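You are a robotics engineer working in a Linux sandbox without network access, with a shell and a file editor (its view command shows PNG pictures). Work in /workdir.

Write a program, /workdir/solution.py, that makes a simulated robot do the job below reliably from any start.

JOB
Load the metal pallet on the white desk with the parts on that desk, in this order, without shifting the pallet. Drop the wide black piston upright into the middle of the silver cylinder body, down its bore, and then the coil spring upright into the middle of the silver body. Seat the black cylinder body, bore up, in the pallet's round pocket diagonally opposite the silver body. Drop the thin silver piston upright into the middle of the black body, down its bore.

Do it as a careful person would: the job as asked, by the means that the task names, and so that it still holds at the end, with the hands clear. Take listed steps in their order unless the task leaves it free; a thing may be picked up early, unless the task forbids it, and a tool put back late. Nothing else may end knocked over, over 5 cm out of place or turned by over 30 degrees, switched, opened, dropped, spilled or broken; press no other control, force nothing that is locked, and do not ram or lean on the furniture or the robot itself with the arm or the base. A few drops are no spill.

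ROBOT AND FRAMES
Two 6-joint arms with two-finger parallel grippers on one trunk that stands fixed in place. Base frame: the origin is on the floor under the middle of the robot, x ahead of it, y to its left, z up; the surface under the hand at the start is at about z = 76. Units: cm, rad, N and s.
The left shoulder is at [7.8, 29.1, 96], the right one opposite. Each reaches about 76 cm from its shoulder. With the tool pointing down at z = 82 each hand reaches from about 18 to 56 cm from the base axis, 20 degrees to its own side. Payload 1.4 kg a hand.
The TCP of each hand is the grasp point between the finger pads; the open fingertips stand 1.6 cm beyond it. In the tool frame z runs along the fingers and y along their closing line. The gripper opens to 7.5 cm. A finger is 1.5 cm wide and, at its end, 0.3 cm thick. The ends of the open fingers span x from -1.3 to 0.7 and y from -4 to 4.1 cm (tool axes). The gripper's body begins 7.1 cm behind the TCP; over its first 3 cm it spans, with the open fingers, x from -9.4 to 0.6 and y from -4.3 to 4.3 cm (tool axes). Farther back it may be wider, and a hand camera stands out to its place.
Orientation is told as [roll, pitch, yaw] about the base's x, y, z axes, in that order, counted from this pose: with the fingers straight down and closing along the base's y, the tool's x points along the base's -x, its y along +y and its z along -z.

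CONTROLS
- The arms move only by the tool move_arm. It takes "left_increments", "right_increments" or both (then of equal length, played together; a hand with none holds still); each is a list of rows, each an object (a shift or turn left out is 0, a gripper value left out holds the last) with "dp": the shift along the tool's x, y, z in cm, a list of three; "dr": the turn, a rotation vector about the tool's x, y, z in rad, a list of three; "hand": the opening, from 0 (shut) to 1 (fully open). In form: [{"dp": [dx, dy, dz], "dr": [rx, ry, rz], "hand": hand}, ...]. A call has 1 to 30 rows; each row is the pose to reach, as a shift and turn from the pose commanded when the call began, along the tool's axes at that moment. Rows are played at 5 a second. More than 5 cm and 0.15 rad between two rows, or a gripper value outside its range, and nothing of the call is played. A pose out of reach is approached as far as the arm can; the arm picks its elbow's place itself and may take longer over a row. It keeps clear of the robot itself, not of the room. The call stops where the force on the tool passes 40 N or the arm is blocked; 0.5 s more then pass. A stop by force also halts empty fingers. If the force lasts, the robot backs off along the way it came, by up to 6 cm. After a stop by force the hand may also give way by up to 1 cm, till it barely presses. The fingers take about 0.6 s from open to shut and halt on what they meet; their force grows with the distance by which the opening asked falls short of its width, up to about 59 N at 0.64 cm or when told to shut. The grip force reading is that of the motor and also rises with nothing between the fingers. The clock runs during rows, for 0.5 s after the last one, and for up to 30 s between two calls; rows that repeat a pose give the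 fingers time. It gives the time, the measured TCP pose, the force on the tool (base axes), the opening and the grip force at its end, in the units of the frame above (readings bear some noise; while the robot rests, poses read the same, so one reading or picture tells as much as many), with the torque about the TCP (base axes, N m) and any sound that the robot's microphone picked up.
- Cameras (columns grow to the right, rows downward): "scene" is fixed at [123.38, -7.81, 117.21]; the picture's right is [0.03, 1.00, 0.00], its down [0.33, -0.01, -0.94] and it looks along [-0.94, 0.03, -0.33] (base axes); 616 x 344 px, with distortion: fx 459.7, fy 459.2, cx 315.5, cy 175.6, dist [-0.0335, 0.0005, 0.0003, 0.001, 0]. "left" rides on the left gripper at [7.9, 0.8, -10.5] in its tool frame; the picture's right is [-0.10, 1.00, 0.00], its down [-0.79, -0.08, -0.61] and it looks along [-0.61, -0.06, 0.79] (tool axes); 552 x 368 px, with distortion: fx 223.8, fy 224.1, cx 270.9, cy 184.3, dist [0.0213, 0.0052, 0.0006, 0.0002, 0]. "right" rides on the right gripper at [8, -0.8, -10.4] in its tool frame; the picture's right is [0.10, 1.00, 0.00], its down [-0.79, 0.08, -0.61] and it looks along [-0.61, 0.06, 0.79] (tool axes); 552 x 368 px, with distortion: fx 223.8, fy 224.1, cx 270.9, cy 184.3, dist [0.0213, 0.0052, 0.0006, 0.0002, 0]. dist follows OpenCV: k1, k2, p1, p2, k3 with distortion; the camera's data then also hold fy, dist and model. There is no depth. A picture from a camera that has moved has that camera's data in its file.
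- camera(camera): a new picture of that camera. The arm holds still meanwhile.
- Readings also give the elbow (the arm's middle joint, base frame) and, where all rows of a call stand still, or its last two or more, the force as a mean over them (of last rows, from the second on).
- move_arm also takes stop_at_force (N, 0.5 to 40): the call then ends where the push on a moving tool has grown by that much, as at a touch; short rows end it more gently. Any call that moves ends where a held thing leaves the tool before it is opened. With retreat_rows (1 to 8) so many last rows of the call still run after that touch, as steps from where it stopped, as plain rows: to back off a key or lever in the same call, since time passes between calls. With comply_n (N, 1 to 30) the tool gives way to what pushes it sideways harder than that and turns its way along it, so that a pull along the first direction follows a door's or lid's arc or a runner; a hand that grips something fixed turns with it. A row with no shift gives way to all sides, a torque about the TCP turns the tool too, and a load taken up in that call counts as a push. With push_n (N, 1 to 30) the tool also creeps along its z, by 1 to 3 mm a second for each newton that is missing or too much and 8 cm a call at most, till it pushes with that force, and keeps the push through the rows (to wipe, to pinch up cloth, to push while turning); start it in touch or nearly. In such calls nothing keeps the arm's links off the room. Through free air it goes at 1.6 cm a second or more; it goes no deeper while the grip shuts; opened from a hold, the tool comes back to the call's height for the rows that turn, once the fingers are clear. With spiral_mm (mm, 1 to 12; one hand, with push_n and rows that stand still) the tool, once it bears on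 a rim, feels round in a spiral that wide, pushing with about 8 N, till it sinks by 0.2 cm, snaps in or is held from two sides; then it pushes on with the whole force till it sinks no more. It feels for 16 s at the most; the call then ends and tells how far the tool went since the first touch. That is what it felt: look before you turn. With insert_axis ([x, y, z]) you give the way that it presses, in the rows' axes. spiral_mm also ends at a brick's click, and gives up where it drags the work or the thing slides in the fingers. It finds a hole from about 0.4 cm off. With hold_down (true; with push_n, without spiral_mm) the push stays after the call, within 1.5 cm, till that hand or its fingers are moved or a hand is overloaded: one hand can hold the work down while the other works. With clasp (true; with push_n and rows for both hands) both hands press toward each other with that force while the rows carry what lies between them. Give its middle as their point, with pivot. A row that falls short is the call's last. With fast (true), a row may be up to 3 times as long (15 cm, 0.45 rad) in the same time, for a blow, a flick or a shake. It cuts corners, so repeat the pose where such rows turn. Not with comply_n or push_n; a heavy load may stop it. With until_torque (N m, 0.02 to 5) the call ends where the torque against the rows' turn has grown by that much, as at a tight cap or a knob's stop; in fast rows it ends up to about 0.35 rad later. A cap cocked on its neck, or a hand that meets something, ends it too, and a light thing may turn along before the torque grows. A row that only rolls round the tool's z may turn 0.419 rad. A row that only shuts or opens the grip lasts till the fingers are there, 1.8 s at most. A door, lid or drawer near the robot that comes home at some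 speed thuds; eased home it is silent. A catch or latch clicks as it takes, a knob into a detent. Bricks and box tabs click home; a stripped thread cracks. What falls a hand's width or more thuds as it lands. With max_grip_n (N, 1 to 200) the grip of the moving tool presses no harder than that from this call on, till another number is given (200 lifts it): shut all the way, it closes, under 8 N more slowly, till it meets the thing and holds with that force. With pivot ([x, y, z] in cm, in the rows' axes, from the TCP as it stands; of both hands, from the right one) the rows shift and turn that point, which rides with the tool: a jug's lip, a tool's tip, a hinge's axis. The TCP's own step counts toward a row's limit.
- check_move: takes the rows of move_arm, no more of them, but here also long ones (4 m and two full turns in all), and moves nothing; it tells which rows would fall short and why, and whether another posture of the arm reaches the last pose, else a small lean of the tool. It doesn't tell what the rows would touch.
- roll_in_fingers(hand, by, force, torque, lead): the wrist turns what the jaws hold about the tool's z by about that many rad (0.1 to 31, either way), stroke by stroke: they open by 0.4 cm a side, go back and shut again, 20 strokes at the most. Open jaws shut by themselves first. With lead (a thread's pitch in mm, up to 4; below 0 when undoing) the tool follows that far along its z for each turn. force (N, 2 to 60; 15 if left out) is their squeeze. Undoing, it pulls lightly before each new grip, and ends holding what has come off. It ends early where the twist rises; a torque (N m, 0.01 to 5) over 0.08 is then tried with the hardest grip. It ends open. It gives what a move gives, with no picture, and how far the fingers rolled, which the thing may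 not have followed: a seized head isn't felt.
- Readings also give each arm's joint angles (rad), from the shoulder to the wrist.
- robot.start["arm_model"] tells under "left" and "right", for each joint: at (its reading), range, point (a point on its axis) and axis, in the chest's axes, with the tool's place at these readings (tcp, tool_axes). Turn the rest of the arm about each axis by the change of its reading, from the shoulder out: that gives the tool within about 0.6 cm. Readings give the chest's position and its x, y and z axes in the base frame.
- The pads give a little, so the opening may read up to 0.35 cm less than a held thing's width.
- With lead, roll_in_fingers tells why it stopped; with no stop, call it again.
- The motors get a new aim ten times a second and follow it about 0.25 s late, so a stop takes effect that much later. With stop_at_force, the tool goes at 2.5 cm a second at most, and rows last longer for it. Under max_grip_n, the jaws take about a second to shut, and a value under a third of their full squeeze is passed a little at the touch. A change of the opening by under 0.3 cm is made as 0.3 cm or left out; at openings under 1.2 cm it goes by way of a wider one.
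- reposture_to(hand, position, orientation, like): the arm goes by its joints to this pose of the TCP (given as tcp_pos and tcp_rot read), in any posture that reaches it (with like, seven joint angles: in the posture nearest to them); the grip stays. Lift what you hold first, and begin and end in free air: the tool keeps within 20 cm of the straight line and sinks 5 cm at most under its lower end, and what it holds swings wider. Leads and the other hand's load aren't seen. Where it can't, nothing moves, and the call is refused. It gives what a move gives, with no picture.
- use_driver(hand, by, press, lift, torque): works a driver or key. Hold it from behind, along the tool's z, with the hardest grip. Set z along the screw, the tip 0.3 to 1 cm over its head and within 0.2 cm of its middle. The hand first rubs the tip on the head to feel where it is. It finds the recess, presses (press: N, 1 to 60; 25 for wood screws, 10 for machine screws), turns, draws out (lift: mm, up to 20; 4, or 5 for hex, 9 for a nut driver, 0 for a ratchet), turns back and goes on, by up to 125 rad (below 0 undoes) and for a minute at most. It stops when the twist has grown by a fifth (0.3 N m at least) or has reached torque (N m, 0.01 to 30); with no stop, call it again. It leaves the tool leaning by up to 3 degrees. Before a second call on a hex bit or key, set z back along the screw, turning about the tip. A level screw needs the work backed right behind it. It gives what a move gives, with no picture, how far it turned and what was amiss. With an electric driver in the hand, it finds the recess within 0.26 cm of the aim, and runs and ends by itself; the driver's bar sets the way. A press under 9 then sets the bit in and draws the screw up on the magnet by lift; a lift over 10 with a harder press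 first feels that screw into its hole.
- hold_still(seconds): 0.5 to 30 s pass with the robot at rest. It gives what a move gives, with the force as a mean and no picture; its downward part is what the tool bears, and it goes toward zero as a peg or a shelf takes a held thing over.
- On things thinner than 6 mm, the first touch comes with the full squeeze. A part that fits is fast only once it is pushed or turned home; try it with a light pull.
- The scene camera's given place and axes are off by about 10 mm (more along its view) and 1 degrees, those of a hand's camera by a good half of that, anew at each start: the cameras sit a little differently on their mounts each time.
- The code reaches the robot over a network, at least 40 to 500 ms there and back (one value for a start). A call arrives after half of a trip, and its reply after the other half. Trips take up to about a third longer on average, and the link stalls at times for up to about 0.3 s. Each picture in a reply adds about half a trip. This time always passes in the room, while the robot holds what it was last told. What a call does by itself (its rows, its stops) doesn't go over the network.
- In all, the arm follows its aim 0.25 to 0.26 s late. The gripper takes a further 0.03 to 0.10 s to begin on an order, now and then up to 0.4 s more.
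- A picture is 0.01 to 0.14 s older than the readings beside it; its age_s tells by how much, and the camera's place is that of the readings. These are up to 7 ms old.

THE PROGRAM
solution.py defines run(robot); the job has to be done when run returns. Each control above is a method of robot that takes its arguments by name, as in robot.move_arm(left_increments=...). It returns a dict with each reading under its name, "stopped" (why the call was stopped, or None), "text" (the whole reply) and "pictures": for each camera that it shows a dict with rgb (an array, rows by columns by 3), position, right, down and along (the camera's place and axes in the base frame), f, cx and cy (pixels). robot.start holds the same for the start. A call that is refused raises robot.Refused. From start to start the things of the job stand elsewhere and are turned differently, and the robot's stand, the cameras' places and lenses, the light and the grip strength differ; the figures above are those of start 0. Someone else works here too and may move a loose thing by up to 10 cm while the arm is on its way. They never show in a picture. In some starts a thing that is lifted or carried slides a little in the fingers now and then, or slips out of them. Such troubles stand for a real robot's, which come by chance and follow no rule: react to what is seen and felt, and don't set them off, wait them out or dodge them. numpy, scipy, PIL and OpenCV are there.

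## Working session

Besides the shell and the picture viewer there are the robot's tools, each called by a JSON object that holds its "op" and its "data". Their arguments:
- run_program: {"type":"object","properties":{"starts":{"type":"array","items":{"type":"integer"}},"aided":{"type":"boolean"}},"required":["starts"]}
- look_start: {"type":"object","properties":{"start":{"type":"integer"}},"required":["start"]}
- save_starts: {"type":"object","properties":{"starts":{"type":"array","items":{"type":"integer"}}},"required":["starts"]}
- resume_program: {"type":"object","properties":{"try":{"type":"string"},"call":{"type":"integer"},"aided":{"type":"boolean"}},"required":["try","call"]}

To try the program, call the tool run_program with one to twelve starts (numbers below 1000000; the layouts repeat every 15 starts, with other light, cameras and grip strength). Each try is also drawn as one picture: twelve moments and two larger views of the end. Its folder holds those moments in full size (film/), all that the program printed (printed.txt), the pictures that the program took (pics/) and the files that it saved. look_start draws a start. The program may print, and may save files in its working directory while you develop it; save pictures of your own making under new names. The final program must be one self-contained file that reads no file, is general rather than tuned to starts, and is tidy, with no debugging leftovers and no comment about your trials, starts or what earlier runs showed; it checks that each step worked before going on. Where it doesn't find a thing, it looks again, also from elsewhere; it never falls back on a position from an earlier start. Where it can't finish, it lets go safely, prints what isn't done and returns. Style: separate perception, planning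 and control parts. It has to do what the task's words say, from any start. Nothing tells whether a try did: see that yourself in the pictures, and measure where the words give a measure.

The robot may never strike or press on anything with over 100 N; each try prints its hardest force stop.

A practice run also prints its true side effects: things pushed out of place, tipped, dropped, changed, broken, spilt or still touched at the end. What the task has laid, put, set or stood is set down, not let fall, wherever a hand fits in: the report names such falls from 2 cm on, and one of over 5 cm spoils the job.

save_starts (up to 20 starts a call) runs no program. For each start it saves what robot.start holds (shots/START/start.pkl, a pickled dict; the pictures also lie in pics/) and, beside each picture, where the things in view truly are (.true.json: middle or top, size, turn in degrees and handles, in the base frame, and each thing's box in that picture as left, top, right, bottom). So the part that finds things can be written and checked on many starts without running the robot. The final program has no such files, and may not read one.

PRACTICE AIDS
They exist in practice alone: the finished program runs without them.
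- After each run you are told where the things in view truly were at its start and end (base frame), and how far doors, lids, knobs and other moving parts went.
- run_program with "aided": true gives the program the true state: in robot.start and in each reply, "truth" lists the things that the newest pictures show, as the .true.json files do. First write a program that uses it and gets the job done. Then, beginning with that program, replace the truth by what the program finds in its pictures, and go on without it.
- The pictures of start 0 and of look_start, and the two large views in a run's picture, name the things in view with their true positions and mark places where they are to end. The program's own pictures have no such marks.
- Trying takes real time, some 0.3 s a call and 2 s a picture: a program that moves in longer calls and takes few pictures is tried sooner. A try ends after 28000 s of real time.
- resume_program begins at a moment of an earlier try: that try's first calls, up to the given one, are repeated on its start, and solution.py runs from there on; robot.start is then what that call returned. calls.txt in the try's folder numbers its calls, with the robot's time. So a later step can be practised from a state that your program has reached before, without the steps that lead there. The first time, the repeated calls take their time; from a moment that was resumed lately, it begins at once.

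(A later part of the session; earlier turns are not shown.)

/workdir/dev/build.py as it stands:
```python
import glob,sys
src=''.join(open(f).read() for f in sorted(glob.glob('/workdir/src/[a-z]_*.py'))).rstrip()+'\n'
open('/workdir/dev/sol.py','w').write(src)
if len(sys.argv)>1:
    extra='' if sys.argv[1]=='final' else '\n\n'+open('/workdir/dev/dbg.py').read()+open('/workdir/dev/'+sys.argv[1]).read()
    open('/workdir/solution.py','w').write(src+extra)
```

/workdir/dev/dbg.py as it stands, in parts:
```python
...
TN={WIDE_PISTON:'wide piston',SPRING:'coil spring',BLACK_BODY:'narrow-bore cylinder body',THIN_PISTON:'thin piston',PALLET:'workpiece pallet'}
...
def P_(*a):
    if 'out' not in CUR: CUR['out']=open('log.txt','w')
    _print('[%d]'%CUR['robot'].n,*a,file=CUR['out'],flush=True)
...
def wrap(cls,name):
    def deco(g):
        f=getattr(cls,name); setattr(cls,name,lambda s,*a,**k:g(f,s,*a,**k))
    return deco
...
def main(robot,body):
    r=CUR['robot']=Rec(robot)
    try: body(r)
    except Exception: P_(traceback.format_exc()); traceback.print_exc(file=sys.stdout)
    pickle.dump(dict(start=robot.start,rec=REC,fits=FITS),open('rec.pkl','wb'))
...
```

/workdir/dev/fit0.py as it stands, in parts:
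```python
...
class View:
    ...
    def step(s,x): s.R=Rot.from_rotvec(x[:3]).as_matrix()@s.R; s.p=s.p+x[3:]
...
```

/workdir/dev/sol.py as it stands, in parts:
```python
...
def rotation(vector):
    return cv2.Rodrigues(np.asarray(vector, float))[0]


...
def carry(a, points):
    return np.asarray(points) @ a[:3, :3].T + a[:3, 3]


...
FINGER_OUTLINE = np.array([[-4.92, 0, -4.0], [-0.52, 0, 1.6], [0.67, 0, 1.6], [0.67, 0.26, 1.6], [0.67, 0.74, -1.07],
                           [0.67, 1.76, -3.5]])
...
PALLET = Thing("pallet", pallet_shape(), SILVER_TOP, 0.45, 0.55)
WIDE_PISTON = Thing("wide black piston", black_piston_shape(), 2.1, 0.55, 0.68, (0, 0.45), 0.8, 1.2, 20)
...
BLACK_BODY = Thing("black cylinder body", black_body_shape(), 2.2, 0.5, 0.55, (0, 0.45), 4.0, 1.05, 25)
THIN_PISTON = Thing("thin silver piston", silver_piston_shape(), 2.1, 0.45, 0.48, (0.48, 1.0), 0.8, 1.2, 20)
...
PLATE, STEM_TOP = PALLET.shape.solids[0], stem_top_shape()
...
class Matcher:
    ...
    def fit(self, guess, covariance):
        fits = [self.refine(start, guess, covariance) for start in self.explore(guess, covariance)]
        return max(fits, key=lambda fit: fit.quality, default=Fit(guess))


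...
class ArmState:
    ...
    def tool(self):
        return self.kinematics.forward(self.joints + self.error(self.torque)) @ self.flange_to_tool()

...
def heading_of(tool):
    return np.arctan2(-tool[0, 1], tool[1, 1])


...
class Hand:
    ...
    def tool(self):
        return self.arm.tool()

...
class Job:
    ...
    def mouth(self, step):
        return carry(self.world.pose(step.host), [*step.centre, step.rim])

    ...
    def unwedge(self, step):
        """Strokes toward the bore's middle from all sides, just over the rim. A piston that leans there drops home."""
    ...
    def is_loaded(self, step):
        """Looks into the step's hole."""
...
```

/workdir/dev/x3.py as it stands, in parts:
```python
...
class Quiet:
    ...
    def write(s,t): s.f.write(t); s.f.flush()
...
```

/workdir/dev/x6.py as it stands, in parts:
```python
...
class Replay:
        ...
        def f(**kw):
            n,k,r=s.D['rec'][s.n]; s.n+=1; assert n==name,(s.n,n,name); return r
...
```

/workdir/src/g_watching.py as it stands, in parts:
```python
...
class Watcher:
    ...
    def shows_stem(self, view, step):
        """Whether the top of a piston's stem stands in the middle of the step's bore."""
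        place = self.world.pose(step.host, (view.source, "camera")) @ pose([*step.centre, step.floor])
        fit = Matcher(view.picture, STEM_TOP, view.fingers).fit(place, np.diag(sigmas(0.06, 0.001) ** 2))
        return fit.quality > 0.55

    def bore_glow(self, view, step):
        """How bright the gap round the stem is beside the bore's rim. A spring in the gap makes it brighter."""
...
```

```bash
cd /workdir; cat src/a_geometry.py src/c_perception.py
```

```text
"""Loads the pallet: wide piston and spring into the silver body, black body into its pocket, thin piston into that.

Lengths are in cm and angles in rad. A pose is a 4 x 4 matrix; a twist is [shift, rotation vector] in a pose's own axes.

    geometry     poses, convex solids and the shapes of the things
    perception   finds and measures shapes in pictures
    estimation   one Kalman filter over the arms' errors, the cameras' mounts and the things' poses
    planning     reach, clearance and the choice of arm and grip
    control      moves the soft arms by their readings and by sight
    watching     takes pictures, searches them and keeps the estimate up to date
    job          the four steps, each checked before the next
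"""
from contextlib import suppress
from dataclasses import dataclass, field
from itertools import islice

import cv2
import numpy as np
from scipy.spatial import ConvexHull

# ======================================================================================================================
# Geometry
# ======================================================================================================================

X, Y, Z = np.eye(3)
DESK_Z = 76.0


def rotation(vector):
    return cv2.Rodrigues(np.asarray(vector, float))[0]


def pose(position=(0, 0, 0), axes=np.eye(3)):
    result = np.eye(4)
    result[:3, :3], result[:3, 3] = axes, position
    return result


def moved(twist):
    return pose(twist[:3], rotation(twist[3:]))


def inverse(a):
    return pose(-a[:3, :3].T @ a[:3, 3], a[:3, :3].T)


def turn_of(axes):
    """The rotation vector of a rotation matrix."""
    sine = np.array([axes[2, 1] - axes[1, 2], axes[0, 2] - axes[2, 0], axes[1, 0] - axes[0, 1]]) / 2
    size, cosine = np.linalg.norm(sine), (np.trace(axes) - 1) / 2
    if cosine < -0.99:
        return cv2.Rodrigues(np.ascontiguousarray(axes))[0].ravel()
    return sine * (np.arctan2(size, cosine) / size if size > 1e-12 else 1.0)


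def twist_between(a, b):
    step = inverse(a) @ b
    return np.r_[step[:3, 3], turn_of(step[:3, :3])]


def sigmas(shift, turn):
    return np.r_[np.broadcast_to(shift, 3), np.broadcast_to(turn, 3)]


def carry(a, points):
    return np.asarray(points) @ a[:3, :3].T + a[:3, 3]


def shifted(a, shift):
    return pose(shift) @ a


def unit(vectors):
    return vectors / np.maximum(np.linalg.norm(vectors, axis=-1, keepdims=True), 1e-12)


def orthonormal(axes):
    u, _, vt = np.linalg.svd(axes)
    return u @ vt


def circle(radius, centre=(0, 0), count=36):
    angles = np.arange(count) * 2 * np.pi / count
    return np.c_[np.cos(angles), np.sin(angles)] * radius + centre


def octagon(a, b, chamfer):
    half = np.array([[a, chamfer - b], [a, b - chamfer], [a - chamfer, b], [chamfer - a, b]])
    return np.vstack([half, -half])


def at_height(outline, z):
    return np.c_[outline, np.full(len(outline), z)]


class Solid:
    """The convex hull of some corners."""

    def __init__(self, corners):
        self.corners = np.asarray(corners, float)
        self.planes = np.unique(ConvexHull(self.corners).equations.round(6), axis=0)

    def distance(self, points):
        """A lower bound of each point's distance; negative inside."""
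        return (points @ self.planes[:, :3].T + self.planes[:, 3]).max(axis=-1)

    def entry(self, eye, points, margin):
        """Where each ray (0 at the eye, 1 at its point) enters the solid, grown by the margin; inf where it misses."""
        depth = margin - self.planes[:, :3] @ eye - self.planes[:, 3]
        rate = (points - eye) @ self.planes[:, :3].T
        rate[np.abs(rate) < 1e-9] = 1e-9
        crossing = depth / rate
        enters = np.where(rate < 0, crossing, 0).max(axis=1)
        leaves = np.where(rate > 0, crossing, np.inf).min(axis=1)
        return np.where(enters < leaves, enters, np.inf)


class Shape:
    """Solids, and sample points on their edges with the contrast that each is expected to show.

    An edge lies between two faces and has three signed weights: as an outline against the background, as an outline
    against the thing itself (for both, positive means darker inside), and as a crease (positive: first face brighter).
    On a shiny thing the opposite contrast counts too, by the share given as its shine.
    """

    def __init__(self, spacing, shine=0.0):
        self.spacing, self.shine = spacing, shine
        self.solids = []
        self.edges = np.zeros((0, 15))

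    def add_edge(self, start, end, face_a, face_b, weights):
        if any(weights):
            count = max(1, round(np.linalg.norm(end - start) / self.spacing))
            points = start + (np.arange(count)[:, None] + 0.5) / count * (end - start)
            rest = np.tile(np.r_[unit(end - start), face_a, face_b, weights], (count, 1))
            self.edges = np.vstack([self.edges, np.hstack([points, rest])])

    def add_rim(self, outline, z, cap, weights, slope=None):
        corners = at_height(outline, z)
        for start, end in zip(corners, np.roll(corners, -1, axis=0)):
            outward = unit(np.cross(end - start, Z))
            self.add_edge(start, end, cap, outward if slope is None else cap + slope * outward, weights)

    def add_mark(self, outline, z, weight):
        """A patch on a top face; a positive weight means brighter inside."""
        self.add_rim(outline, z, Z, (0, 0, weight), slope=0.01)

    def add_prism(self, outline, low, high, top=(0, 0, 0), bottom=(0, 0, 0), sides=(0, 0, 0)):
        self.solids.append(Solid(np.vstack([at_height(outline, low), at_height(outline, high)])))
        self.add_rim(outline, high, Z, top)
        self.add_rim(outline, low, -Z, bottom)
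        corners = at_height(outline, low)
        outward = unit(np.cross(np.roll(corners, -1, axis=0) - corners, Z))
        for corner, before, after in zip(corners, np.roll(outward, 1, axis=0), outward):
            self.add_edge(corner, corner + (high - low) * Z, before, after, sides)

    def seen_from(self, eye):
        """The visible edge points, their tangents, the directions to their brighter sides and their weights."""
        points, tangents, face_a, face_b, weights = np.split(self.edges, 5, axis=1)
        sight = unit(eye - points)
        facing_a, facing_b = (face_a * sight).sum(axis=1), (face_b * sight).sum(axis=1)
        outline, crease = (facing_a > 0) != (facing_b > 0), np.minimum(facing_a, facing_b) > 0.08
        keep = outline | (crease & (weights[:, 2] != 0))
        points, tangents, face_a, face_b, weights, outline = (
            a[keep] for a in (points, tangents, face_a, face_b, weights, outline))
        entry = np.full(len(points), np.inf)
        for solid in self.solids:
            entry = np.minimum(entry, solid.entry(eye, points, -0.02))
        weight = np.where(outline, np.where(np.isinf(entry), weights[:, 0], weights[:, 1]), weights[:, 2])
        brighter = unit(np.where(outline[:, None], face_a + face_b, face_a - face_b)) * np.sign(weight)[:, None]
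        keep = (entry > 1) & (weight != 0)
        return points[keep], tangents[keep], brighter[keep], np.abs(weight[keep])


# ======================================================================================================================
# Perception
# ======================================================================================================================

class Picture:
    """A picture in grey, with its lens and the pose that was read for its camera."""

    def __init__(self, data):
        self.grey = data["rgb"].astype(np.float32).mean(axis=2)
        self.read_pose = pose(data["position"], orthonormal(np.array([data["right"], data["down"], data["along"]]).T))
        self.focal = np.array([data["f"], data.get("fy", data["f"])], np.float32)
        self.centre = np.array([data["cx"], data["cy"]], np.float32)
        self.distortion = [float(term) for term in data.get("dist", [0] * 5)]
        self.smooth = cv2.GaussianBlur(self.grey, (0, 0), 0.6)
        self.grain = max(0.5, float(np.median(np.abs(cv2.Laplacian(self.grey, cv2.CV_32F)))) / 3)
        self.slopes = {}

    def project(self, points):
        depth = np.maximum(points[..., 2], 0.5)
        x, y = points[..., 0] / depth, points[..., 1] / depth
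        k1, k2, p1, p2, k3 = self.distortion
        r = np.minimum(x * x + y * y, 4)
        gain = 1 + r * (k1 + r * (k2 + r * k3))
        bent = [x * gain + 2 * p1 * x * y + p2 * (r + 2 * x * x), y * gain + 2 * p2 * x * y + p1 * (r + 2 * y * y)]
        return np.stack(bent, axis=-1) * self.focal + self.centre

    def contains(self, pixels, border=4):
        return ((pixels > border) & (pixels < np.array(self.grey.shape[::-1]) - 1 - border)).all(axis=-1)

    def tones(self, points):
        """The brightness at those of the points that lie in the picture."""
        column, row = self.project(points)[self.contains(self.project(points))].round().astype(int).T
        return self.smooth[row, column]

    def slope_at(self, pixels, blur):
        """The brightness gradient, levelled so that every clear edge has about length 1."""
        if blur not in self.slopes:
            smooth = cv2.GaussianBlur(self.grey, (0, 0), blur)
            slope = np.dstack([cv2.Sobel(smooth, cv2.CV_32F, 1, 0), cv2.Sobel(smooth, cv2.CV_32F, 0, 1)]) / 8
            size = np.linalg.norm(slope, axis=2)
            reach = np.ones((2 * int(blur + 0.5) + 1,) * 2, np.uint8)
            slope /= (cv2.dilate(size, reach) + (1.5 + self.grain) / blur)[..., None]
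            slope[[0, -1]] = slope[:, [0, -1]] = 0
            self.slopes[blur] = slope
        height, width = self.grey.shape
        index = (pixels + 0.5).astype(np.int32)
        return self.slopes[blur][np.clip(index[..., 1], 0, height - 1), np.clip(index[..., 0], 0, width - 1)]

    def find_edges(self, pixels, normals, reach, shine=0.0):
        """For each pixel, the offset along its normal to the best step from dark to bright, and that step's size."""
        offsets = np.arange(-reach - 0.75, reach + 0.76, 0.25)
        along = np.c_[-normals[:, 1], normals[:, 0]]
        profile = 0
        for side in (-0.8, 0, 0.8):
            grid = ((pixels + side * along)[:, None] + offsets[:, None] * normals[:, None]).astype(np.float32)
            profile += cv2.remap(self.smooth, grid, None, cv2.INTER_LINEAR, borderMode=cv2.BORDER_REPLICATE) / 3
        rise = profile[:, 4:] - profile[:, :-4]
        rise = cv2.GaussianBlur(rise, (5, 1), 1.0, borderType=cv2.BORDER_REPLICATE)
        rise = np.maximum(rise, -shine * rise) if shine else rise
        before, middle, after = rise[:, :-2], rise[:, 1:-1], rise[:, 2:]
        offsets = offsets[3:-3]
        peaks = (middle >= before) & (middle > after) & (middle > 0)
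        merit = np.where(peaks, np.sqrt(np.abs(middle)) * np.exp(-(offsets / reach) ** 2), 0)
        best = merit.argmax(axis=1)
        before, middle, after, merit = (a[np.arange(len(best)), best] for a in (before, middle, after, merit))
        fraction = 0.5 * (before - after) / np.minimum(before - 2 * middle + after, -1e-6)
        return offsets[best] + 0.25 * np.clip(fraction, -1, 1), np.where(merit > 0, middle, 0)


@dataclass
class Fit:
    """A thing's pose in a camera's frame, as measured in one picture."""
    pose: np.ndarray
    information: np.ndarray = None    # of a twist of that pose, from the picture alone
    pull: np.ndarray = None           # the information times the twist that the picture alone asks for
    quality: float = 0.0              # the share of the expected edges that were found
    support: float = 0.0              # the weight of the expected edges

    def is_missing(self, quality, support):
        """Whether enough of the thing should be in sight, and yet it isn't seen."""
        return self.quality < quality and self.support > support


@dataclass
class Screen:
    """A solid that hides edges behind it. A backdrop also confuses the edges that are seen against it."""
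    solid: Solid
    pose: np.ndarray
    margin: float
    backdrop: bool = False


class Matcher:
    """Lays a shape on a picture, leaving out the edges that the screens spoil."""

    def __init__(self, picture, shape, screens=()):
        self.picture, self.shape, self.screens = picture, shape, screens

    def in_sight(self, points, backdrops=True):
        nearest, confusing = np.full(len(points), np.inf), np.zeros(len(points), bool)
        for screen in self.screens:
            back = inverse(screen.pose)
            entry = screen.solid.entry(back[:3, 3], carry(back, points), screen.margin)
            confusing[entry < nearest] = screen.backdrop and backdrops
            nearest = np.minimum(nearest, entry)
        return (nearest > 1) & ~confusing

    def contrast(self, place):
        """The shape's brightness over that of the ground round it, and the share of that ground that is even."""
        inside = carry(place, np.vstack([(a.corners + a.corners.mean(axis=0)) / 2 for a in self.shape.solids]))
        radius = max(np.linalg.norm(solid.corners[:, :2], axis=1).max() for solid in self.shape.solids)
        ground = at_height(np.vstack([circle(radius + 0.6), circle(radius + 1.3)]), 0)
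        for solid in self.shape.solids:
            ground = ground[np.isinf(solid.entry(inverse(place)[:3, 3], ground, 0.25))]
        ground = carry(place, ground)
        inside, ground = self.picture.tones(inside), self.picture.tones(ground[self.in_sight(ground, backdrops=False)])
        if min(len(inside), len(ground)) < 5:
            return 0.0, 0.0
        usual = max(np.median(ground), 1.0)
        return np.median(inside) / usual, np.mean(np.abs(ground / usual - 1) < 0.15)

    def edges(self, place, cropped=True):
        """The visible edge points with their pixels, the normals toward their brighter sides and their weights."""
        points, tangents, brighter, weights = self.shape.seen_from(inverse(place)[:3, 3])
        seen = carry(place, points)
        pixels = self.picture.project(seen)
        keep = self.picture.contains(pixels) & (seen[:, 2] > 2) & self.in_sight(seen) if cropped else slice(None)
        along, across = (self.picture.project(carry(place, points + 0.01 * a)) - pixels for a in (tangents, brighter))
        normals = unit(np.c_[-along[:, 1], along[:, 0]])
        normals *= np.sign((normals * across).sum(axis=1))[:, None]
        length = np.linalg.norm(along, axis=1) * seen[:, 2] / (0.01 * self.picture.focal[0])
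        weights = weights * np.clip(2 * length, 0.2, 1)
        return points[keep], pixels[keep], normals[keep], weights[keep]

    def jacobian(self, place, points):
        """How the points' pixels move with a twist of the place: points x 2 x 6."""
        seen = carry(place, points)
        lens = np.zeros((len(points), 2, 3))
        lens[:, [0, 1], [0, 1]] = 1
        lens[:, :, 2] = -seen[:, :2] / seen[:, 2:]
        rate = (lens * self.picture.focal[:, None] / seen[:, 2, None, None]) @ place[:3, :3]
        return np.concatenate([rate, np.cross(points[:, None], rate)], axis=2)

    def scores(self, pixels, normals, weights, blur):
        """How well each set of pixels lies on edges."""
        signed = (normals * weights[:, None] / weights.sum()).astype(np.float32)
        rise = (self.picture.slope_at(pixels, blur) * signed).sum(axis=2)
        return (np.maximum(rise, -self.shape.shine * rise) if self.shape.shine else rise).sum(axis=1)

    def scan(self, base, points, attitudes, blur, count=6):
        """The best few distinct places of the shape, out of all the points and attitudes in the base frame."""
        middles = carry(base, points + 0.8 * Z)
        keep = self.picture.contains(self.picture.project(middles)) & (middles[:, 2] > 6)
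        points = points[keep][self.in_sight(middles[keep], backdrops=False)]
        tiles = (points // 14 @ [1, 100, 0]).astype(int)
        bare, found = Matcher(self.picture, self.shape), []
        for tile in np.unique(tiles):
            spots = points[tiles == tile]
            centre = spots.mean(axis=0)
            shifts = ((spots - centre) @ base[:3, :3].T).astype(np.float32)
            for axes in attitudes:
                place = base @ pose(centre, axes)
                edge, _, normals, weights = bare.edges(place, cropped=False)
                thin = slice(None, None, 1 + len(edge) // 90)
                pixels = self.picture.project(carry(place, edge[thin]).astype(np.float32) + shifts[:, None])
                scores = self.scores(pixels, normals[thin], weights[thin], blur)
                found += [(scores[i], pose(spots[i], axes)) for i in np.argsort(-scores)[:25]]
        chosen = []
        for _, place in sorted(found, key=lambda item: -item[0])[:400]:
            if all(np.abs(twist_between(place, other) * sigmas(1, 4)).max() > 1.2 for other in chosen):
                chosen.append(place)
        return [base @ place for place in chosen[:count]]

    def explore(self, guess, covariance, count=3):
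        """The best few places within the covariance round the guess, by a narrowing random search."""
        points, pixels, normals, weights = self.edges(guess)
        if len(points) < 8:
            return []
        thin = slice(None, None, 1 + len(points) // 130)
        points, pixels, normals, weights = points[thin], pixels[thin], normals[thin], weights[thin]
        root = np.linalg.cholesky(covariance)
        motion = (self.jacobian(guess, points) @ root).reshape(-1, 6)
        _, spread, directions = np.linalg.svd(motion / np.sqrt(len(points)), full_matrices=False)
        if spread[0] < 0.4:
            return [guess]
        motion = (motion @ directions.T).astype(np.float32)
        size = np.linalg.norm(pixels.std(axis=0))
        random = np.random.default_rng(0)
        samples = 1.3 * random.standard_normal((int(np.clip(40 * spread[0] * spread[1], 300, 6000)), 6))
        samples[:, 2:] *= 0.6
        for blur in [b for b in (3.0, 2.0, 1.4) if b < min(spread[0], size / 5)] + [1.0, 1.0]:
            shifts = (samples.astype(np.float32) @ motion.T).reshape(len(samples), -1, 2)
            scores = self.scores(pixels + shifts, normals, weights, blur)
            ranked = samples[np.argsort(0.003 * (samples ** 2).sum(axis=1) - scores)[:40]]
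            noise = random.standard_normal((1000, 6)) * np.minimum(0.6 * blur / (spread + 1e-9), 0.6)
            samples = np.vstack([ranked, np.tile(ranked, (25, 1)) + noise])
        chosen = []
        for sample in ranked:
            if all(np.linalg.norm((sample - other) * spread) > 2 for other in chosen):
                chosen.append(sample)
        return [guess @ moved(root @ directions.T @ sample) for sample in chosen[:count]]

    def refine(self, start, guess, covariance):
        """Robust Gauss-Newton on the edges. A seventh unknown is the amount by which bright areas bleed into dark."""
        place, prior = start, np.linalg.inv(covariance)
        for reach in (3.0, 2.0, 1.5, 1.5):
            points, pixels, normals, weights = self.edges(place)
            if len(points) < 8:
                return Fit(place)
            offsets, steps = self.picture.find_edges(pixels, normals, reach, self.shape.shine)
            clear = steps ** 2 / (steps ** 2 + (2 + 1.2 * self.picture.grain) ** 2)
            rows = np.c_[np.einsum("ij,ijk->ik", normals, self.jacobian(place, points)), np.ones(len(points))]
            variance = 0.3 ** 2 * max(1.0, weights.sum() / 25)
            update = np.zeros(7)
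            for _ in range(5):
                misses = offsets - rows @ update
                trust = weights * clear / (1 + (misses / (0.3 * reach)) ** 2) / variance
                normal, right = (rows.T * trust) @ rows, rows.T @ (trust * offsets)
                normal[6, 6] += 1 / 0.2 ** 2
                information = normal[:6, :6] - np.outer(normal[6, :6], normal[6, :6]) / normal[6, 6]
                pull = right[:6] - normal[6, :6] * right[6] / normal[6, 6]
                twist = np.linalg.solve(information + prior, pull + prior @ twist_between(place, guess))
                update = np.r_[twist, (right[6] - normal[6, :6] @ twist) / normal[6, 6]]
            place = place @ moved(twist)
        found = weights * clear * np.exp(-((offsets - rows @ update) / 0.8) ** 2)
        return Fit(place, information, pull - information @ twist, found.sum() / weights.sum(), weights.sum())

    def fit(self, guess, covariance):
        fits = [self.refine(start, guess, covariance) for start in self.explore(guess, covariance)]
        return max(fits, key=lambda fit: fit.quality, default=Fit(guess))
```

```bash
cd /workdir; cat src/d_estimation.py
```

```text
# ======================================================================================================================
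# Estimation
# ======================================================================================================================

JOINTS = [0, 1, 3, 4, 5, 6]    # the readings list seven joints, of which the third is fixed
TOOL_DOWN = np.diag([-1.0, 1.0, -1.0])


class Kinematics:
    """The arm as its maker describes it."""

    def __init__(self, start, side):
        model = start["arm_model"][side]
        chest = pose(start["chest position"], np.array(start["chest axes"]).T)
        self.zero = np.array(model["at"])[JOINTS]
        self.low, self.high = np.array(model["range"])[JOINTS].T
        self.points = carry(chest, np.array(model["point"])[JOINTS])
        self.axes = unit(np.array(model["axis"])[JOINTS]) @ chest[:3, :3].T
        self.tool = chest @ pose(model["tcp"], orthonormal(np.array(model["tool_axes"]).T))

    def chain(self, joints):
        """The tool's pose, and a point and the direction of each joint's axis."""
        turn, shift = np.eye(3), np.zeros(3)
        points, axes = np.empty((2, 6, 3))
        for i, angle in enumerate(joints - self.zero):
            points[i], axes[i] = turn @ self.points[i] + shift, turn @ self.axes[i]
            turn = turn @ rotation(self.axes[i] * angle)
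            shift = points[i] - turn @ self.points[i]
        return pose(shift, turn) @ self.tool, points, axes

    def forward(self, joints):
        return self.chain(joints)[0]

    def solve(self, target, joints):
        """Joint angles for the target, from these on; None if they aren't found within the joints' ranges."""
        for _ in range(40):
            tool, points, axes = self.chain(joints)
            error = np.r_[target[:3, 3] - tool[:3, 3], 20 * turn_of(target[:3, :3] @ tool[:3, :3].T)]
            if np.abs(error).max() < 1e-3:
                return joints
            rates = np.hstack([np.cross(axes, tool[:3, 3] - points), 20 * axes])
            step = np.linalg.solve(rates @ rates.T + 0.05 * np.eye(6), rates @ error)
            joints = np.clip(joints + step * min(1, 0.4 / np.abs(step).max()), self.low, self.high)
            joints[2] = max(joints[2], 0.28)
        return None

    def gravity(self, joints):
        """The rough torque of the links' weight on each joint, in N m."""
        tool, points, axes = self.chain(joints)
        links = ((1.2, (points[1] + points[2]) / 2, 2), (1.0, (points[2] + points[3]) / 2, 3), (0.4, points[3], 3),
                 (0.4, points[5], 5), (0.6, carry(tool, [-4.3, 0, -11]), 6))
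        torque = np.zeros(6)
        for mass, centre, count in links:
            lever = centre - points[:count]
            torque[:count] += 0.0981 * mass * (axes[:count, 1] * lever[:, 0] - axes[:count, 0] * lever[:, 1])
        return torque


class Belief:
    """A Gaussian over named blocks of unknowns."""

    def __init__(self):
        self.mean, self.covariance, self.blocks = np.zeros(0), np.zeros((0, 0)), {}

    def reset(self, name, sigma, mean=0.0):
        if name not in self.blocks:
            self.blocks[name] = len(self.mean) + np.arange(len(sigma))
            self.mean, self.covariance = np.pad(self.mean, (0, len(sigma))), np.pad(self.covariance, (0, len(sigma)))
        self.fade(name, 0.0, sigma)
        self.mean[self.blocks[name]] = mean

    def fade(self, name, keep, sigma):
        """Keeps a share of what is known of a block and adds noise to it."""
        block = self.blocks[name]
        self.mean[block] *= keep
        self.covariance[block] *= keep
        self.covariance[:, block] *= keep
        self.covariance[block, block] += np.square(sigma)

    def value(self, name):
        return self.mean[self.blocks[name]]

    def linearise(self, function, names):
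        """The pose that the function gives, and how its twist depends on the unknowns of the named blocks."""
        centre, rates = function(), np.zeros((6, len(self.mean)))
        for index in np.unique(np.concatenate([self.blocks[name] for name in names])):
            self.mean[index] += 1e-5
            rates[:, index] = twist_between(centre, function()) / 1e-5
            self.mean[index] -= 1e-5
        return centre, rates

    def absorb(self, function, names, fit):
        """The iterated Kalman update for a fit of the pose that the function gives."""
        before = self.mean.copy()
        for _ in range(3):
            centre, rates = self.linearise(function, names)
            cross = self.covariance @ rates.T
            gain = cross @ np.linalg.inv(np.eye(6) + fit.information @ rates @ cross)
            miss = twist_between(centre, fit.pose)
            self.mean = before + gain @ (fit.pull + fit.information @ (miss + rates @ (self.mean - before)))
            if np.abs(miss * sigmas(1, 20)).max() < 0.2:
                break
        self.covariance -= gain @ fit.information @ cross.T
        self.covariance = (self.covariance + self.covariance.T) / 2

    def redefine(self, name, rates, sigma):
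        """Makes a block the linear function of the unknowns that the rates give, plus noise."""
        block = self.blocks[name]
        change = np.eye(len(self.mean))
        change[block] = rates
        self.covariance = change @ self.covariance @ change.T
        self.covariance[block, block] += np.square(sigma)
        self.mean[block] = 0


class ArmState:
    """Turns an arm's readings into its true pose: the joints have offsets, sag under load and have some play."""
    PLAY = np.array([0.0024, 0, 0, 0, 0.001, 0.001])
    JITTER = sigmas(0.035, 0.0015)

    def __init__(self, belief, start, side):
        self.belief, self.side, self.kinematics = belief, side, Kinematics(start, side)
        self.blocks = [(side, name) for name in ("offset", "sag", "tip", "jitter")]
        belief.reset((side, "offset"), [0.03] * 6)
        belief.reset((side, "sag"), [1e-6, 0.002, 0.002, 0.008, 0.008, 0.008], [0, 0.0015, 0.0015, 0.012, 0.012, 0.012])
        belief.reset((side, "tip"), sigmas(0.1, 0.004))
        belief.reset((side, "jitter"), self.JITTER)
        self.joints, self.lag = np.array(start[side + "_joint angles"])[JOINTS], np.zeros(6)
        self.take(start)

    def take(self, reading):
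        roll, pitch, yaw = reading[self.side + "_tcp_rot"]
        self.read_pose = pose(reading[self.side + "_tcp_pos"],
                              rotation(yaw * Z) @ rotation(pitch * Y) @ rotation(roll * X) @ TOOL_DOWN)
        self.width = reading[self.side + "_gripper_width"]
        rounded = np.array(reading[self.side + "_joint angles"])[JOINTS]
        joints = self.kinematics.solve(self.read_pose, rounded)    # the pose is read more finely than the joints
        joints = rounded if joints is None else joints
        travel = np.linalg.norm(joints - self.joints)
        if travel > 0.002:
            keep = 0.95 * np.exp(-travel / 0.3)
            self.belief.fade((self.side, "jitter"), keep, self.JITTER * np.sqrt(1 - keep ** 2))
        self.lag = np.clip(self.lag + joints - self.joints, -self.PLAY, self.PLAY)
        self.joints, self.torque = joints, self.kinematics.gravity(joints)

    def error(self, torque):
        return self.belief.value((self.side, "offset")) + self.belief.value((self.side, "sag")) * torque - self.lag

    def flange_to_tool(self):
        return moved(self.belief.value((self.side, "tip")) + self.belief.value((self.side, "jitter")))

    def tool(self):
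        return self.kinematics.forward(self.joints + self.error(self.torque)) @ self.flange_to_tool()

    def joints_for(self, target, seed=None):
        """The joint readings at which the tool would truly be at the target; None if it is out of reach."""
        flange = target @ inverse(self.flange_to_tool())
        true = self.kinematics.solve(flange, (self.joints if seed is None else seed) + self.error(self.torque))
        return None if true is None else true - self.error(self.kinematics.gravity(true))


class World:
    """Where everything is. Each frame hangs on a parent (None: the base) by a fixed pose and an unknown twist."""

    def __init__(self, start):
        self.belief, self.frames = Belief(), {}
        self.arms = {side: ArmState(self.belief, start, side) for side in ("left", "right")}
        self.set(("scene", "camera"), None, Picture(start["pictures"]["scene"]).read_pose, sigmas(1.0, 0.018))
        for side, arm in self.arms.items():
            mount = inverse(arm.read_pose) @ Picture(start["pictures"][side]).read_pose
            self.set((side, "camera"), side, mount, sigmas(0.45, 0.008))

    def set(self, name, parent, place, sigma):
        self.frames[name] = parent, place
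        self.belief.reset(name, sigma)

    def parent(self, name):
        return self.frames[name][0] if name in self.frames else None

    def take(self, reading):
        for arm in self.arms.values():
            arm.take(reading)

    def is_held(self, name):
        return self.parent(name) in self.arms

    def lineage(self, name):
        return [] if name is None else [name] + self.lineage(self.parent(name))

    def path(self, name, base):
        """The frames from the nearest common ancestor down to the name, and those down to the base."""
        one, other = self.lineage(name), self.lineage(base)
        return [a for a in one[::-1] if a not in other], [a for a in other[::-1] if a not in one]

    def pose(self, name, base=None):
        ends = []
        for frames in self.path(name, base):
            end = np.eye(4)
            for frame in frames:
                end = end @ (self.arms[frame].tool() if frame in self.arms
                             else self.frames[frame][1] @ moved(self.belief.value(frame)))
            ends.append(end)
        return inverse(ends[1]) @ ends[0]

    def blocks(self, name, base):
        frames = sum(self.path(name, base), [])
        return sum((self.arms[frame].blocks if frame in self.arms else [frame] for frame in frames), [])

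    def predict(self, name, base):
        """The name's pose in the base's frame, and the covariance of its twist."""
        centre, rates = self.belief.linearise(lambda: self.pose(name, base), self.blocks(name, base))
        return centre, rates @ self.belief.covariance @ rates.T + np.diag(sigmas(1e-3, 1e-4) ** 2)

    def surprise(self, name, base, place):
        """By how many standard deviations a roughly measured pose differs from the predicted one."""
        guess, covariance = self.predict(name, base)
        miss = twist_between(guess, place)
        return np.sqrt(miss @ np.linalg.solve(covariance + np.diag(sigmas(0.15, 0.015) ** 2), miss))

    def absorb(self, name, base, fit):
        self.belief.absorb(lambda: self.pose(name, base), self.blocks(name, base), fit)

    def hand_over(self, name, parent, sigma):
        """Hangs a frame on another parent without moving it."""
        centre, rates = self.belief.linearise(lambda: self.pose(name, parent), self.blocks(name, parent))
        self.frames[name] = parent, centre
        self.belief.redefine(name, rates, sigma)
```

```bash
cd /workdir; python - <<'E'
p='src/g_watching.py'
s=open(p).read()
s=s.replace('''        return fit.quality > 0.55

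    def bore_glow''','''        return fit.quality > (0.62 if step.part is WIDE_PISTON else 0.8)    # a black stem stands out less clearly

    def bore_glow''')
open(p,'w').write(s)
E
cd dev; cat dbg.py; python build.py x6.py
```

```text
# ---- development hooks
import pickle, time, sys, traceback
np.set_printoptions(linewidth=200,suppress=True,precision=2)
TN={WIDE_PISTON:'wide piston',SPRING:'coil spring',BLACK_BODY:'narrow-bore cylinder body',THIN_PISTON:'thin piston',PALLET:'workpiece pallet'}
REC=[];FITS=[];CUR={'g':1}
def P_(*a):
    if 'out' not in CUR: CUR['out']=open('log.txt','w')
    _print('[%d]'%CUR['robot'].n,*a,file=CUR['out'],flush=True)
_print=print
def print(*a,**k):
    P_('PRINT',*a)
    if not str(a[0]).endswith('is loaded.'): _print(*a,**k)
def near(r): return [t for t in r.get('truth',[]) if t.get('centre',[0])[0]<95]
class Rec:
    def __init__(s,r): s.r=r; s.start=r.start; s.Refused=r.Refused; s.n=0; s.truth={t['name']:t for t in near(r.start)}
    def __getattr__(s,name):
        def f(**kw):
            r=getattr(s.r,name)(**kw); s.n+=1; REC.append((name,kw,r))
            for t in near(r):
                o=s.truth.get(t['name']); job=CUR.get('job'); part=[p for p in TN if TN[p]==t['name']]
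                if o and part and name!='camera' and not job.world.is_held(part[0]) and (np.abs(np.subtract(o['centre'],t['centre'])).max()>0.35 or abs(o['tilt']-t['tilt'])>10): P_('TRUTH',t['name'],o['centre'],'->',t['centre'],'tilt',t['tilt'])
            if name=='camera': CUR['data']=r['pictures'][kw['camera']]
            else: CUR['r']=r
            CUR['fresh']={t['name'] for t in near(r)}; s.truth.update({t['name']:t for t in near(r)})
            if r.get('stopped'): P_('STOP',r['stopped'])
            snd=[(k,v) for k,v in r.items() if 'sound' in k or 'heard' in k]
            if snd: P_('SOUND',snd)
            return r
        return f
def truth_pallet(T):
    c=np.array(T['workpiece pallet']['centre'],float); c[2]=76
    return pose(c,rotation(Z*np.radians(T['workpiece pallet']['yaw'])))
def wrap(cls,name):
    def deco(g):
        f=getattr(cls,name); setattr(cls,name,lambda s,*a,**k:g(f,s,*a,**k))
    return deco
def err_of(world,thing):
    T=CUR['robot'].truth
    if TN[thing] not in CUR.get('fresh',()) or 'workpiece pallet' not in T: return ''
    t=T[TN[thing]]; me=carry(truth_pallet(T),carry(world.pose(thing,PALLET),thing.height/2*Z))
    return ' err %s tilt %s/%.0f'%(((me-t['centre'])*10).round(1),t['tilt'],np.degrees(np.arccos(min(1,world.pose(thing,PALLET)[2,2]))))
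@wrap(Watcher,'track')
def _(f,s,view,thing,slack=None):
    source=view.source; cam=(source,'camera'); g,S=s.world.predict(thing,cam); scr=s.matcher(view,thing,s.world.pose(None,cam)).screens; par=s.world.parent(thing)
    fit=f(s,view,thing,slack); d=twist_between(g,fit.pose)
    FITS.append(dict(n=CUR['robot'].n,data=CUR['data'],name=thing.name,guess=g,cov=S,pose=fit.pose,q=fit.quality,scr=[(a.solid.corners,a.pose,a.margin,a.backdrop) for a in scr],held=par in s.world.arms,source=source,post=s.world.pose(thing,cam),cam=s.world.pose(cam),width=s.world.arms[source].width if source in s.world.arms else 0))
    msg='%s %s q %.2f sup %.0f inn %s'%(source[0],thing.name[:11],fit.quality,fit.support,(d*sigmas(10,1000)).round(1)[:5])
    if thing is not PALLET:
        if par in s.world.arms:
            h=s.world.pose(thing,par); msg+=' held %s ax %s'%(h[:3,3],h[:3,2])
        msg+=err_of(s.world,thing)
    if thing is not PALLET or fit.quality<.55 or CUR.get('v'): P_(msg)
    return fit
@wrap(Watcher,'seek_pallet')
def _(f,s,view):
    f(s,view); P_('SEEK pallet',view.source,PALLET in s.known and s.world.pose(PALLET)[:2,3])
@wrap(Watcher,'sightings')
def _(f,s,view,part):
    new=part not in view.sightings; r=f(s,view,part)
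    if new: P_('   sight',view.source[0],part.name[:11],' '.join('%.2f%s'%(a.quality,(s.world.pose(PALLET)@a.place)[:3,3].round(1)) for a in sorted(r,key=lambda a:-a.quality)[:3]))
    return r
@wrap(Watcher,'know')
def _(f,s,thing):
    f(s,thing)
    if thing is not PALLET: P_('FOUND',thing.name,s.world.pose(thing)[:3,3],err_of(s.world,thing))
@wrap(Watcher,'shows_stem')
def _(f,s,*a):
    r=f(s,*a); P_('stem',r); return r
@wrap(Watcher,'bore_glow')
def _(f,s,*a):
    r=f(s,*a); P_('glow %.2f %.2f'%(r,max(0,r-CUR['job'].glow_before))); return r
@wrap(Watcher,'shows_seated')
def _(f,s,*a):
    r=f(s,*a); P_('seated',r); return r
@wrap(Hand,'play')
def _(f,s,path,*a,**k):
    r=f(s,path,*a,**k); st=CUR.get('step'); t=s.tool(); msg='   go n %d z %.2f'%(len(path),t[2,3])
    if st and s.world.parent(st.part)==s.side:
        msg+=' foot %s w %.2f'%((rotation(-heading_of(t)*Z)@(s.world.pose(st.part)[:3,3]-CUR['job'].mouth(st))*10).round(1),s.arm.width)+err_of(s.world,st.part)
    elif st and st.part in s.world.frames and np.linalg.norm(t[:3,3]-s.world.pose(st.part)[:3,3])<4:
        msg+=' pad %s'%((rotation(-heading_of(t)*Z)@(carry(t,PAD_POINT)-s.world.pose(st.part)[:3,3])*10).round(1))
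    if CUR.get('g'): P_(msg)
    return r
@wrap(Hand,'set_width')
def _(f,s,w,**k):
    r=f(s,w,**k); P_('width',round(w,2),'->',r,CUR['r'][s.side+'_grasp_force']); return r
@wrap(Job,'load')
def _(f,s,step): CUR['step']=step; P_('=====',step.part.name); return f(s,step)
@wrap(Job,'feel_in')
def _(f,s,*a):
    r=f(s,*a); P_('FEEL',r); return r
_plan=plan_transfer
def plan_transfer(*a,**k):
    t=time.time(); p=_plan(*a,**k); P_('PLAN',p and {k:(round(float(v),2) if not isinstance(v,str) else v) for k,v in p.__dict__.items() if k!='origin'},'%.1fs'%(time.time()-t)); return p
def main(robot,body):
    r=CUR['robot']=Rec(robot)
    try: body(r)
    except Exception: P_(traceback.format_exc()); traceback.print_exc(file=sys.stdout)
    pickle.dump(dict(start=robot.start,rec=REC,fits=FITS),open('rec.pkl','wb'))
@wrap(Job,'__init__')
def _(f,s,robot): CUR['job']=s; f(s,robot)
```

{"op": "resume_program", "data": {"try": "022_start111", "call": 150, "aided": true}}

```text
start 111: the program ran to its end; ended at 379 s after 30 calls; force stops 0; side effects: none; picture: runs/028_start111/film.png
truly, at the start (base frame, cm): wide piston middle [47.7, -11.9, 77.0], turned 0.0 degrees; wide-bore cylinder body middle [67.6, -23.4, 80.7], turned 135.0 degrees; coil spring middle [49.5, -8.9, 76.7], turned 132.0 degrees; narrow-bore cylinder body middle [62.9, -5.4, 77.1], turned -28.0 degrees; pallet 04 front right pocket top [71.1, -10.6, 79.4], turned 135.0 degrees; thin piston middle [58.8, 3.7, 77.0], turned 60.0 degrees; laptop middle [41.2, -42.3, 77.2], turned -139.0 degrees; network plug middle [55.0, -27.3, 77.4], turned -139.0 degrees; enter key middle [37.1, -49.8, 78.5], slid to -0.0 (shut 0.0, open 0.2); laptop lid middle [52.9, -55.8, 91.0], turned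 to 112.0 degrees (shut 0.0, open 130.0); workpiece pallet middle [69.4, -17.0, 78.0], turned 135.0 degrees
truly, at the end (base frame, cm): wide piston middle [67.5, -23.3, 80.8], turned -35.0 degrees; wide-bore cylinder body middle [67.6, -23.4, 80.7], turned 138.0 degrees; coil spring middle [67.5, -23.3, 80.9], turned 104.0 degrees; narrow-bore cylinder body middle [71.0, -10.6, 80.6], turned -34.0 degrees; pallet 04 front right pocket top [71.1, -10.6, 79.4], turned 135.0 degrees; thin piston middle [71.0, -10.6, 80.8], turned 64.0 degrees; laptop middle [41.2, -42.3, 77.2], turned -139.0 degrees; network plug middle [55.0, -27.3, 77.4], turned -139.0 degrees; enter key middle [37.1, -49.8, 78.5], slid to -0.0 (shut 0.0, open 0.2); laptop lid middle [52.9, -55.8, 91.0], turned to 112.0 degrees (shut 0.0, open 130.0); workpiece pallet middle [69.4, -17.0, 78.0], turned 135.0 degrees
truly, parts that move: enter key slides from 0 (shut) to 2 (open) mm: -0 at the start, -0 to -0 on the way, -0 at the end; laptop lid turns from 0 (shut) to 130 (open) degrees: 112 at the start, 112 to 112 on the way, 112 at the end
home True
```

```bash
cd /workdir; cat runs/028_start111/log.txt
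```

```text
[1] SEEK pallet scene [ 70.56 -18.22]
[2]    go n 5 z 99.89
[3]    go n 10 z 99.14
[7]    go n 8 z 88.91
[9]    go n 12 z 100.22
[10]    go n 10 z 99.71
[12]    go n 9 z 95.26
[14]    go n 14 z 95.17
[16]    go n 8 z 88.98
[17]    sight s black cylin 0.84[63.3 -4.8 76. ]
[17]    sight l black cylin 0.67[63.2 -4.7 76. ] 0.66[63.1 -4.7 76. ] 0.16[ 60.5 -16.4  76. ]
[17]    sight s black cylin 0.84[63.3 -4.8 76. ]
[17]    sight s black cylin 0.84[63.3 -4.8 76. ]
[17]    sight l black cylin 0.10[ 60.2 -17.8  76. ] 0.08[ 60.6 -16.9  76. ] 0.06[70.7 -8.1 76.1]
[17]    sight r black cylin 0.85[63.2 -4.6 76. ] 0.85[63.2 -4.6 76. ] 0.17[ 60.3 -17.7  76. ]
[17]    sight r black cylin 0.88[63.2 -4.7 76. ] 0.87[63.2 -4.8 76. ]
[17]    sight r black cylin 0.83[63.2 -4.7 76. ] 0.82[63.2 -4.7 76. ] 0.16[ 60.5 -17.   76. ]
[17]    sight r black cylin 0.82[63.2 -4.7 75.9] 0.14[62.3 -6.2 76. ] 0.12[75.8 12.6 76. ]
[17] FOUND black cylinder body [63.21 -4.68 76.  ]  err [ 0.6  0.7 -0.1] tilt 0/0
[17]    sight s wide black  0.96[ 48.1 -11.4  76. ]
[17]    sight l wide black  0.16[ 47.5 -19.2  76. ] 0.06[ 47.6 -20.6  76. ]
[17]    sight s wide black  0.96[ 48.1 -11.4  76. ] 0.39[62.4 -6.5 76. ]
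[17]    sight s wide black  0.96[ 48.1 -11.4  76. ] 0.38[62.4 -6.5 76. ]
[17]    sight l wide black  0.04[ 54.1 -26.3  76. ]
[17]    sight r wide black  
[17]    sight r wide black  0.98[ 48.  -11.4  76. ] 0.37[65.1 22.1 76. ]
[17]    sight r wide black  
[17]    sight r wide black  0.36[80.1  7.3 76. ] 0.06[75.2 11.9 76. ]
[17] FOUND wide black piston [ 48.01 -11.39  76.  ]  err [-0.1  0.4  0.5] tilt 0/0
[17]    sight s coil spring 0.90[49.9 -8.4 76. ] 0.67[59.7  2.8 76. ] 0.50[59.   4.5 76. ]
[17]    sight l coil spring 0.27[ 55.9 -25.7  76. ] 0.18[ 56.8 -26.9  76. ] 0.05[78.9  8.3 76. ]
[17]    sight s coil spring 0.92[49.9 -8.4 76. ] 0.66[59.7  2.8 76. ] 0.46[59.   4.4 76. ]
[17]    sight s coil spring 0.91[49.9 -8.4 76. ] 0.66[59.7  2.8 76. ] 0.44[59.   4.4 76. ]
[17]    sight l coil spring 0.15[ 56.2 -26.3  76. ] 0.08[ 54.7 -27.2  76. ] 0.02[ 59.5 -32.9  76. ]
[17]    sight r coil spring 0.54[75.6 -1.8 76. ] 0.49[78.8 -0.2 76. ] 0.49[58.7  4.5 76. ]
[17]    sight r coil spring 0.90[49.8 -8.4 76. ] 0.51[58.9  4.2 76. ] 0.49[64.3 31.3 76. ]
[17]    sight r coil spring 0.37[74.9 -2.3 76. ] 0.34[72.6 -3.4 76. ] 0.26[72.9 14.1 76. ]
[17]    sight r coil spring 0.52[79.8  7.3 76. ] 0.31[78.6 -0.6 76. ] 0.27[75.7 -2.4 76. ]
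[17] FOUND coil spring [49.87 -8.43 76.  ]  err [ 0.8 -0.2 -0.1] tilt 0/0
[17]    sight s thin silver 0.78[59.1  4.2 76. ] 0.77[59.2  4.  76.1] 0.69[50.  -8.6 76. ]
[17]    sight l thin silver 0.34[61.6 -6.4 76. ] 0.12[80.1  7.3 76. ]
[17]    sight s thin silver 0.78[59.1  4.2 76. ] 0.77[59.2  4.  76.1] 0.50[50.1 -9.3 76. ]
[17]    sight s thin silver 0.78[59.1  4.2 76. ] 0.78[59.2  4.  76.1] 0.59[50.  -8.6 76. ]
[17]    sight l thin silver 0.28[ 61.8 -32.8  76. ] 0.17[ 56.2 -25.5  76. ] 0.15[ 53.8 -24.3  76. ]
[17]    sight r thin silver 0.71[59.   4.4 76. ] 0.56[76.8 -1.7 76. ] 0.50[75.7 -2.2 76. ]
[17]    sight r thin silver 0.77[59.   4.4 76. ] 0.46[66.4 26.6 76. ] 0.31[ 60.1 -14.6  76. ]
[17]    sight r thin silver 0.32[74.1 -1.9 76. ] 0.31[ 64.3 -23.6  76. ] 0.30[75.1 -1.5 76. ]
[17]    sight r thin silver 0.31[76.1 -2.1 76. ] 0.27[78.  -1.4 76. ] 0.27[66.4 -7.7 76. ]
[17] FOUND thin silver piston [59.07  4.2  76.  ]  err [ 1.3 -1.   0.3] tilt 0/0
[2] FOUND black cylinder body [71.44 -9.86 79.41]  err [ 1.3 -0.  -1. ] tilt 0/0
[3]    go n 3 z 92.53
[3]       tip [-107.5    5.4   92.3] [([71.3, -10.6, 81.2], 25), ([71.0, -10.6, 80.6], 0)]
[4] FOUND black cylinder body [71.62 -9.67 79.41]  err [ 1.3 -0.  -1. ] tilt 0/0
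[4] r black cylin q 0.75 sup 92 inn [ 0.  -0.1 -0.1 -1.  -0.2] err [ 1.3  0.  -1. ] tilt 0/0
[4] seated True
[5]    go n 3 z 94.13
[5]       tip [-107.6    6.1  108.3] [([71.3, -10.6, 81.2], 25), ([71.0, -10.6, 80.6], 0)]
[6] glow 0.73 0.00
[6] stem False
[7]    go n 12 z 84.93
[7]       tip [ 1.5 -4.6 19.9] [([71.3, -10.6, 81.2], 25), ([71.0, -10.6, 80.6], 0)]
[8]    go n 3 z 84.29
[8]       tip [18.2  1.8 13.6] [([71.3, -10.6, 81.2], 25), ([71.0, -10.6, 80.6], 0)]
[10]    go n 3 z 83.35 pad [16.   2.  32.4]
[10]       tip [18.1  2.   4.2] [([71.3, -10.6, 81.2], 25), ([71.0, -10.6, 80.6], 0)]
[11]    go n 2 z 83.18 pad [16.2 -1.1 30.6]
[11]       tip [18.3 -1.1  2.5] [([71.3, -10.6, 81.2], 25), ([71.0, -10.6, 80.6], 0)]
[12] TRUTH thin piston [71.3, -10.6, 81.2] -> [71.0, -10.7, 80.8] tilt 0
[12]    go n 5 z 83.29 pad [-1.4 -2.1 31.7]
[12]       tip [ 0.8 -2.1  3.6] [([71.0, -10.7, 80.8], 0), ([71.0, -10.6, 80.6], 0)]
[13]    go n 3 z 84.31
[13]       tip [ 0.7 -2.1 13.9] [([71.0, -10.7, 80.8], 0), ([71.0, -10.6, 80.6], 0)]
[14]    go n 3 z 84.41
[14]       tip [-17.3  -3.9  14.8] [([71.0, -10.7, 80.8], 0), ([71.0, -10.6, 80.6], 0)]
[16]    go n 3 z 83.78
[16]       tip [-17.5  -0.1   8.5] [([71.0, -10.7, 80.8], 0), ([71.0, -10.6, 80.6], 0)]
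[17]    go n 3 z 83.23
[17]       tip [-18.2   0.4   2.9] [([71.0, -10.7, 80.8], 0), ([71.0, -10.6, 80.6], 0)]
[18]    go n 5 z 83.26 pad [-5.4  1.8 31.3]
[18]       tip [-3.3  1.8  3.2] [([71.0, -10.7, 80.8], 0), ([71.0, -10.6, 80.6], 0)]
[19]    go n 3 z 84.55
[19]       tip [-2.6  0.5 16.1] [([71.0, -10.7, 80.8], 0), ([71.0, -10.6, 80.6], 0)]
[20]    go n 2 z 84.40
[20]       tip [-2.7  4.2 14.6] [([71.0, -10.7, 80.8], 0), ([71.0, -10.6, 80.6], 0)]
[22]    go n 3 z 83.86
[22]       tip [2.  0.2 9.4] [([71.0, -10.7, 80.8], 0), ([71.0, -10.6, 80.6], 0)]
[23]    go n 3 z 83.22 pad [-1.9 -0.  31. ]
[23]       tip [ 0.2 -0.   2.9] [([71.0, -10.7, 80.8], 0), ([71.0, -10.6, 80.6], 0)]
[24]    go n 3 z 83.02 pad [-2.1 -0.4 29. ]
[24]       tip [-0.  -0.4  0.8] [([71.0, -10.7, 80.8], 0), ([71.0, -10.6, 80.6], 0)]
[24] width 0.95 -> 0.8 0.1
[25]    go n 3 z 83.04 pad [-1.8 -0.3 29.3]
[25]       tip [ 0.3 -0.3  1.1] [([71.0, -10.6, 80.8], 0), ([71.0, -10.6, 80.6], 0)]
[25] width 3 -> 3.0 0.0
[26]    go n 3 z 83.62
[26]       tip [-1.8 -1.   6.8] [([71.0, -10.6, 80.8], 0), ([71.0, -10.6, 80.6], 0)]
[27]    go n 4 z 86.89
[27]       tip [-1.  -0.8 39.4] [([71.0, -10.6, 80.8], 0), ([71.0, -10.6, 80.6], 0)]
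[28]    go n 12 z 94.38
[28]       tip [-107.3    4.2  110.7] [([71.0, -10.6, 80.8], 0), ([71.0, -10.6, 80.6], 0)]
[29] glow 1.15 0.42
[29] stem True
[30]    go n 10 z 100.74
[30]       tip [-351.4 -140.5  174.4] [([71.0, -10.6, 80.8], 0), ([71.0, -10.6, 80.6], 0)]
```

```bash
cd /workdir/dev; cat > x7.py <<'E'
def run(robot): main(robot,lambda r:Job(r).run())
@wrap(Job,'is_home')
def _(f,s,step):
    if step.part in (WIDE_PISTON,THIN_PISTON):
        s.is_loaded(step); CUR['u']=1
        try: s.unwedge(step)
        finally: CUR['u']=0
    return f(s,step)
@wrap(Hand,'play')
def _(f,s,*a,**k):
    r=f(s,*a,**k)
    if CUR.get('u'):
        t=s.tool(); T=CUR['robot'].truth
        P_('      tip',(rotation(-heading_of(t)*Z)@(carry(t,FINGER_OUTLINE[2])-CUR['job'].mouth(CUR['step']))*10).round(1),[(T[TN[p]]['centre'],T[TN[p]]['tilt']) for p in (CUR['step'].part,BLACK_BODY,PALLET) if TN[p] in T])
    return r
@wrap(Matcher,'fit')
def _(f,s,*a):
    r=f(s,*a)
    if s.shape is STEM_TOP: P_('stemq %.2f'%r.quality)
    return r
E
python build.py x7.py; cat sm.py
```

```text
import re,glob,sys,pickle,numpy as np
for d in sorted(glob.glob('../runs/'+sys.argv[1]),key=lambda d:(d.split('_')[0],int(d.split('start')[1]))):
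    L=open(d+'/log.txt').read(); D=pickle.load(open(d+'/rec.pkl','rb')); T={}
    for n,k,r in D['rec']:
        for t in r.get('truth',[]):
            if t.get('centre',[0])[0]<95: T[t['name']]=t
    z=' '.join('%.1f'%T[n]['centre'][2] for n in ('wide piston','coil spring','narrow-bore cylinder body','thin piston') if n in T)
    ev=[re.sub(r'\s+',' ',l)[:110] for l in L.splitlines() if re.search(r'TRUTH|STOP|SOUND|FEEL False|stem False|seated False|Traceback|PRINT (?!The .* is loaded)',l) or ('SEEK' in l and not l.startswith('[1]'))]
    g=re.findall(r'glow [\d.]+ ([\d.]+)',L)
    print(d[8:],z,'glow',g[1:2],'; '.join(ev))
```

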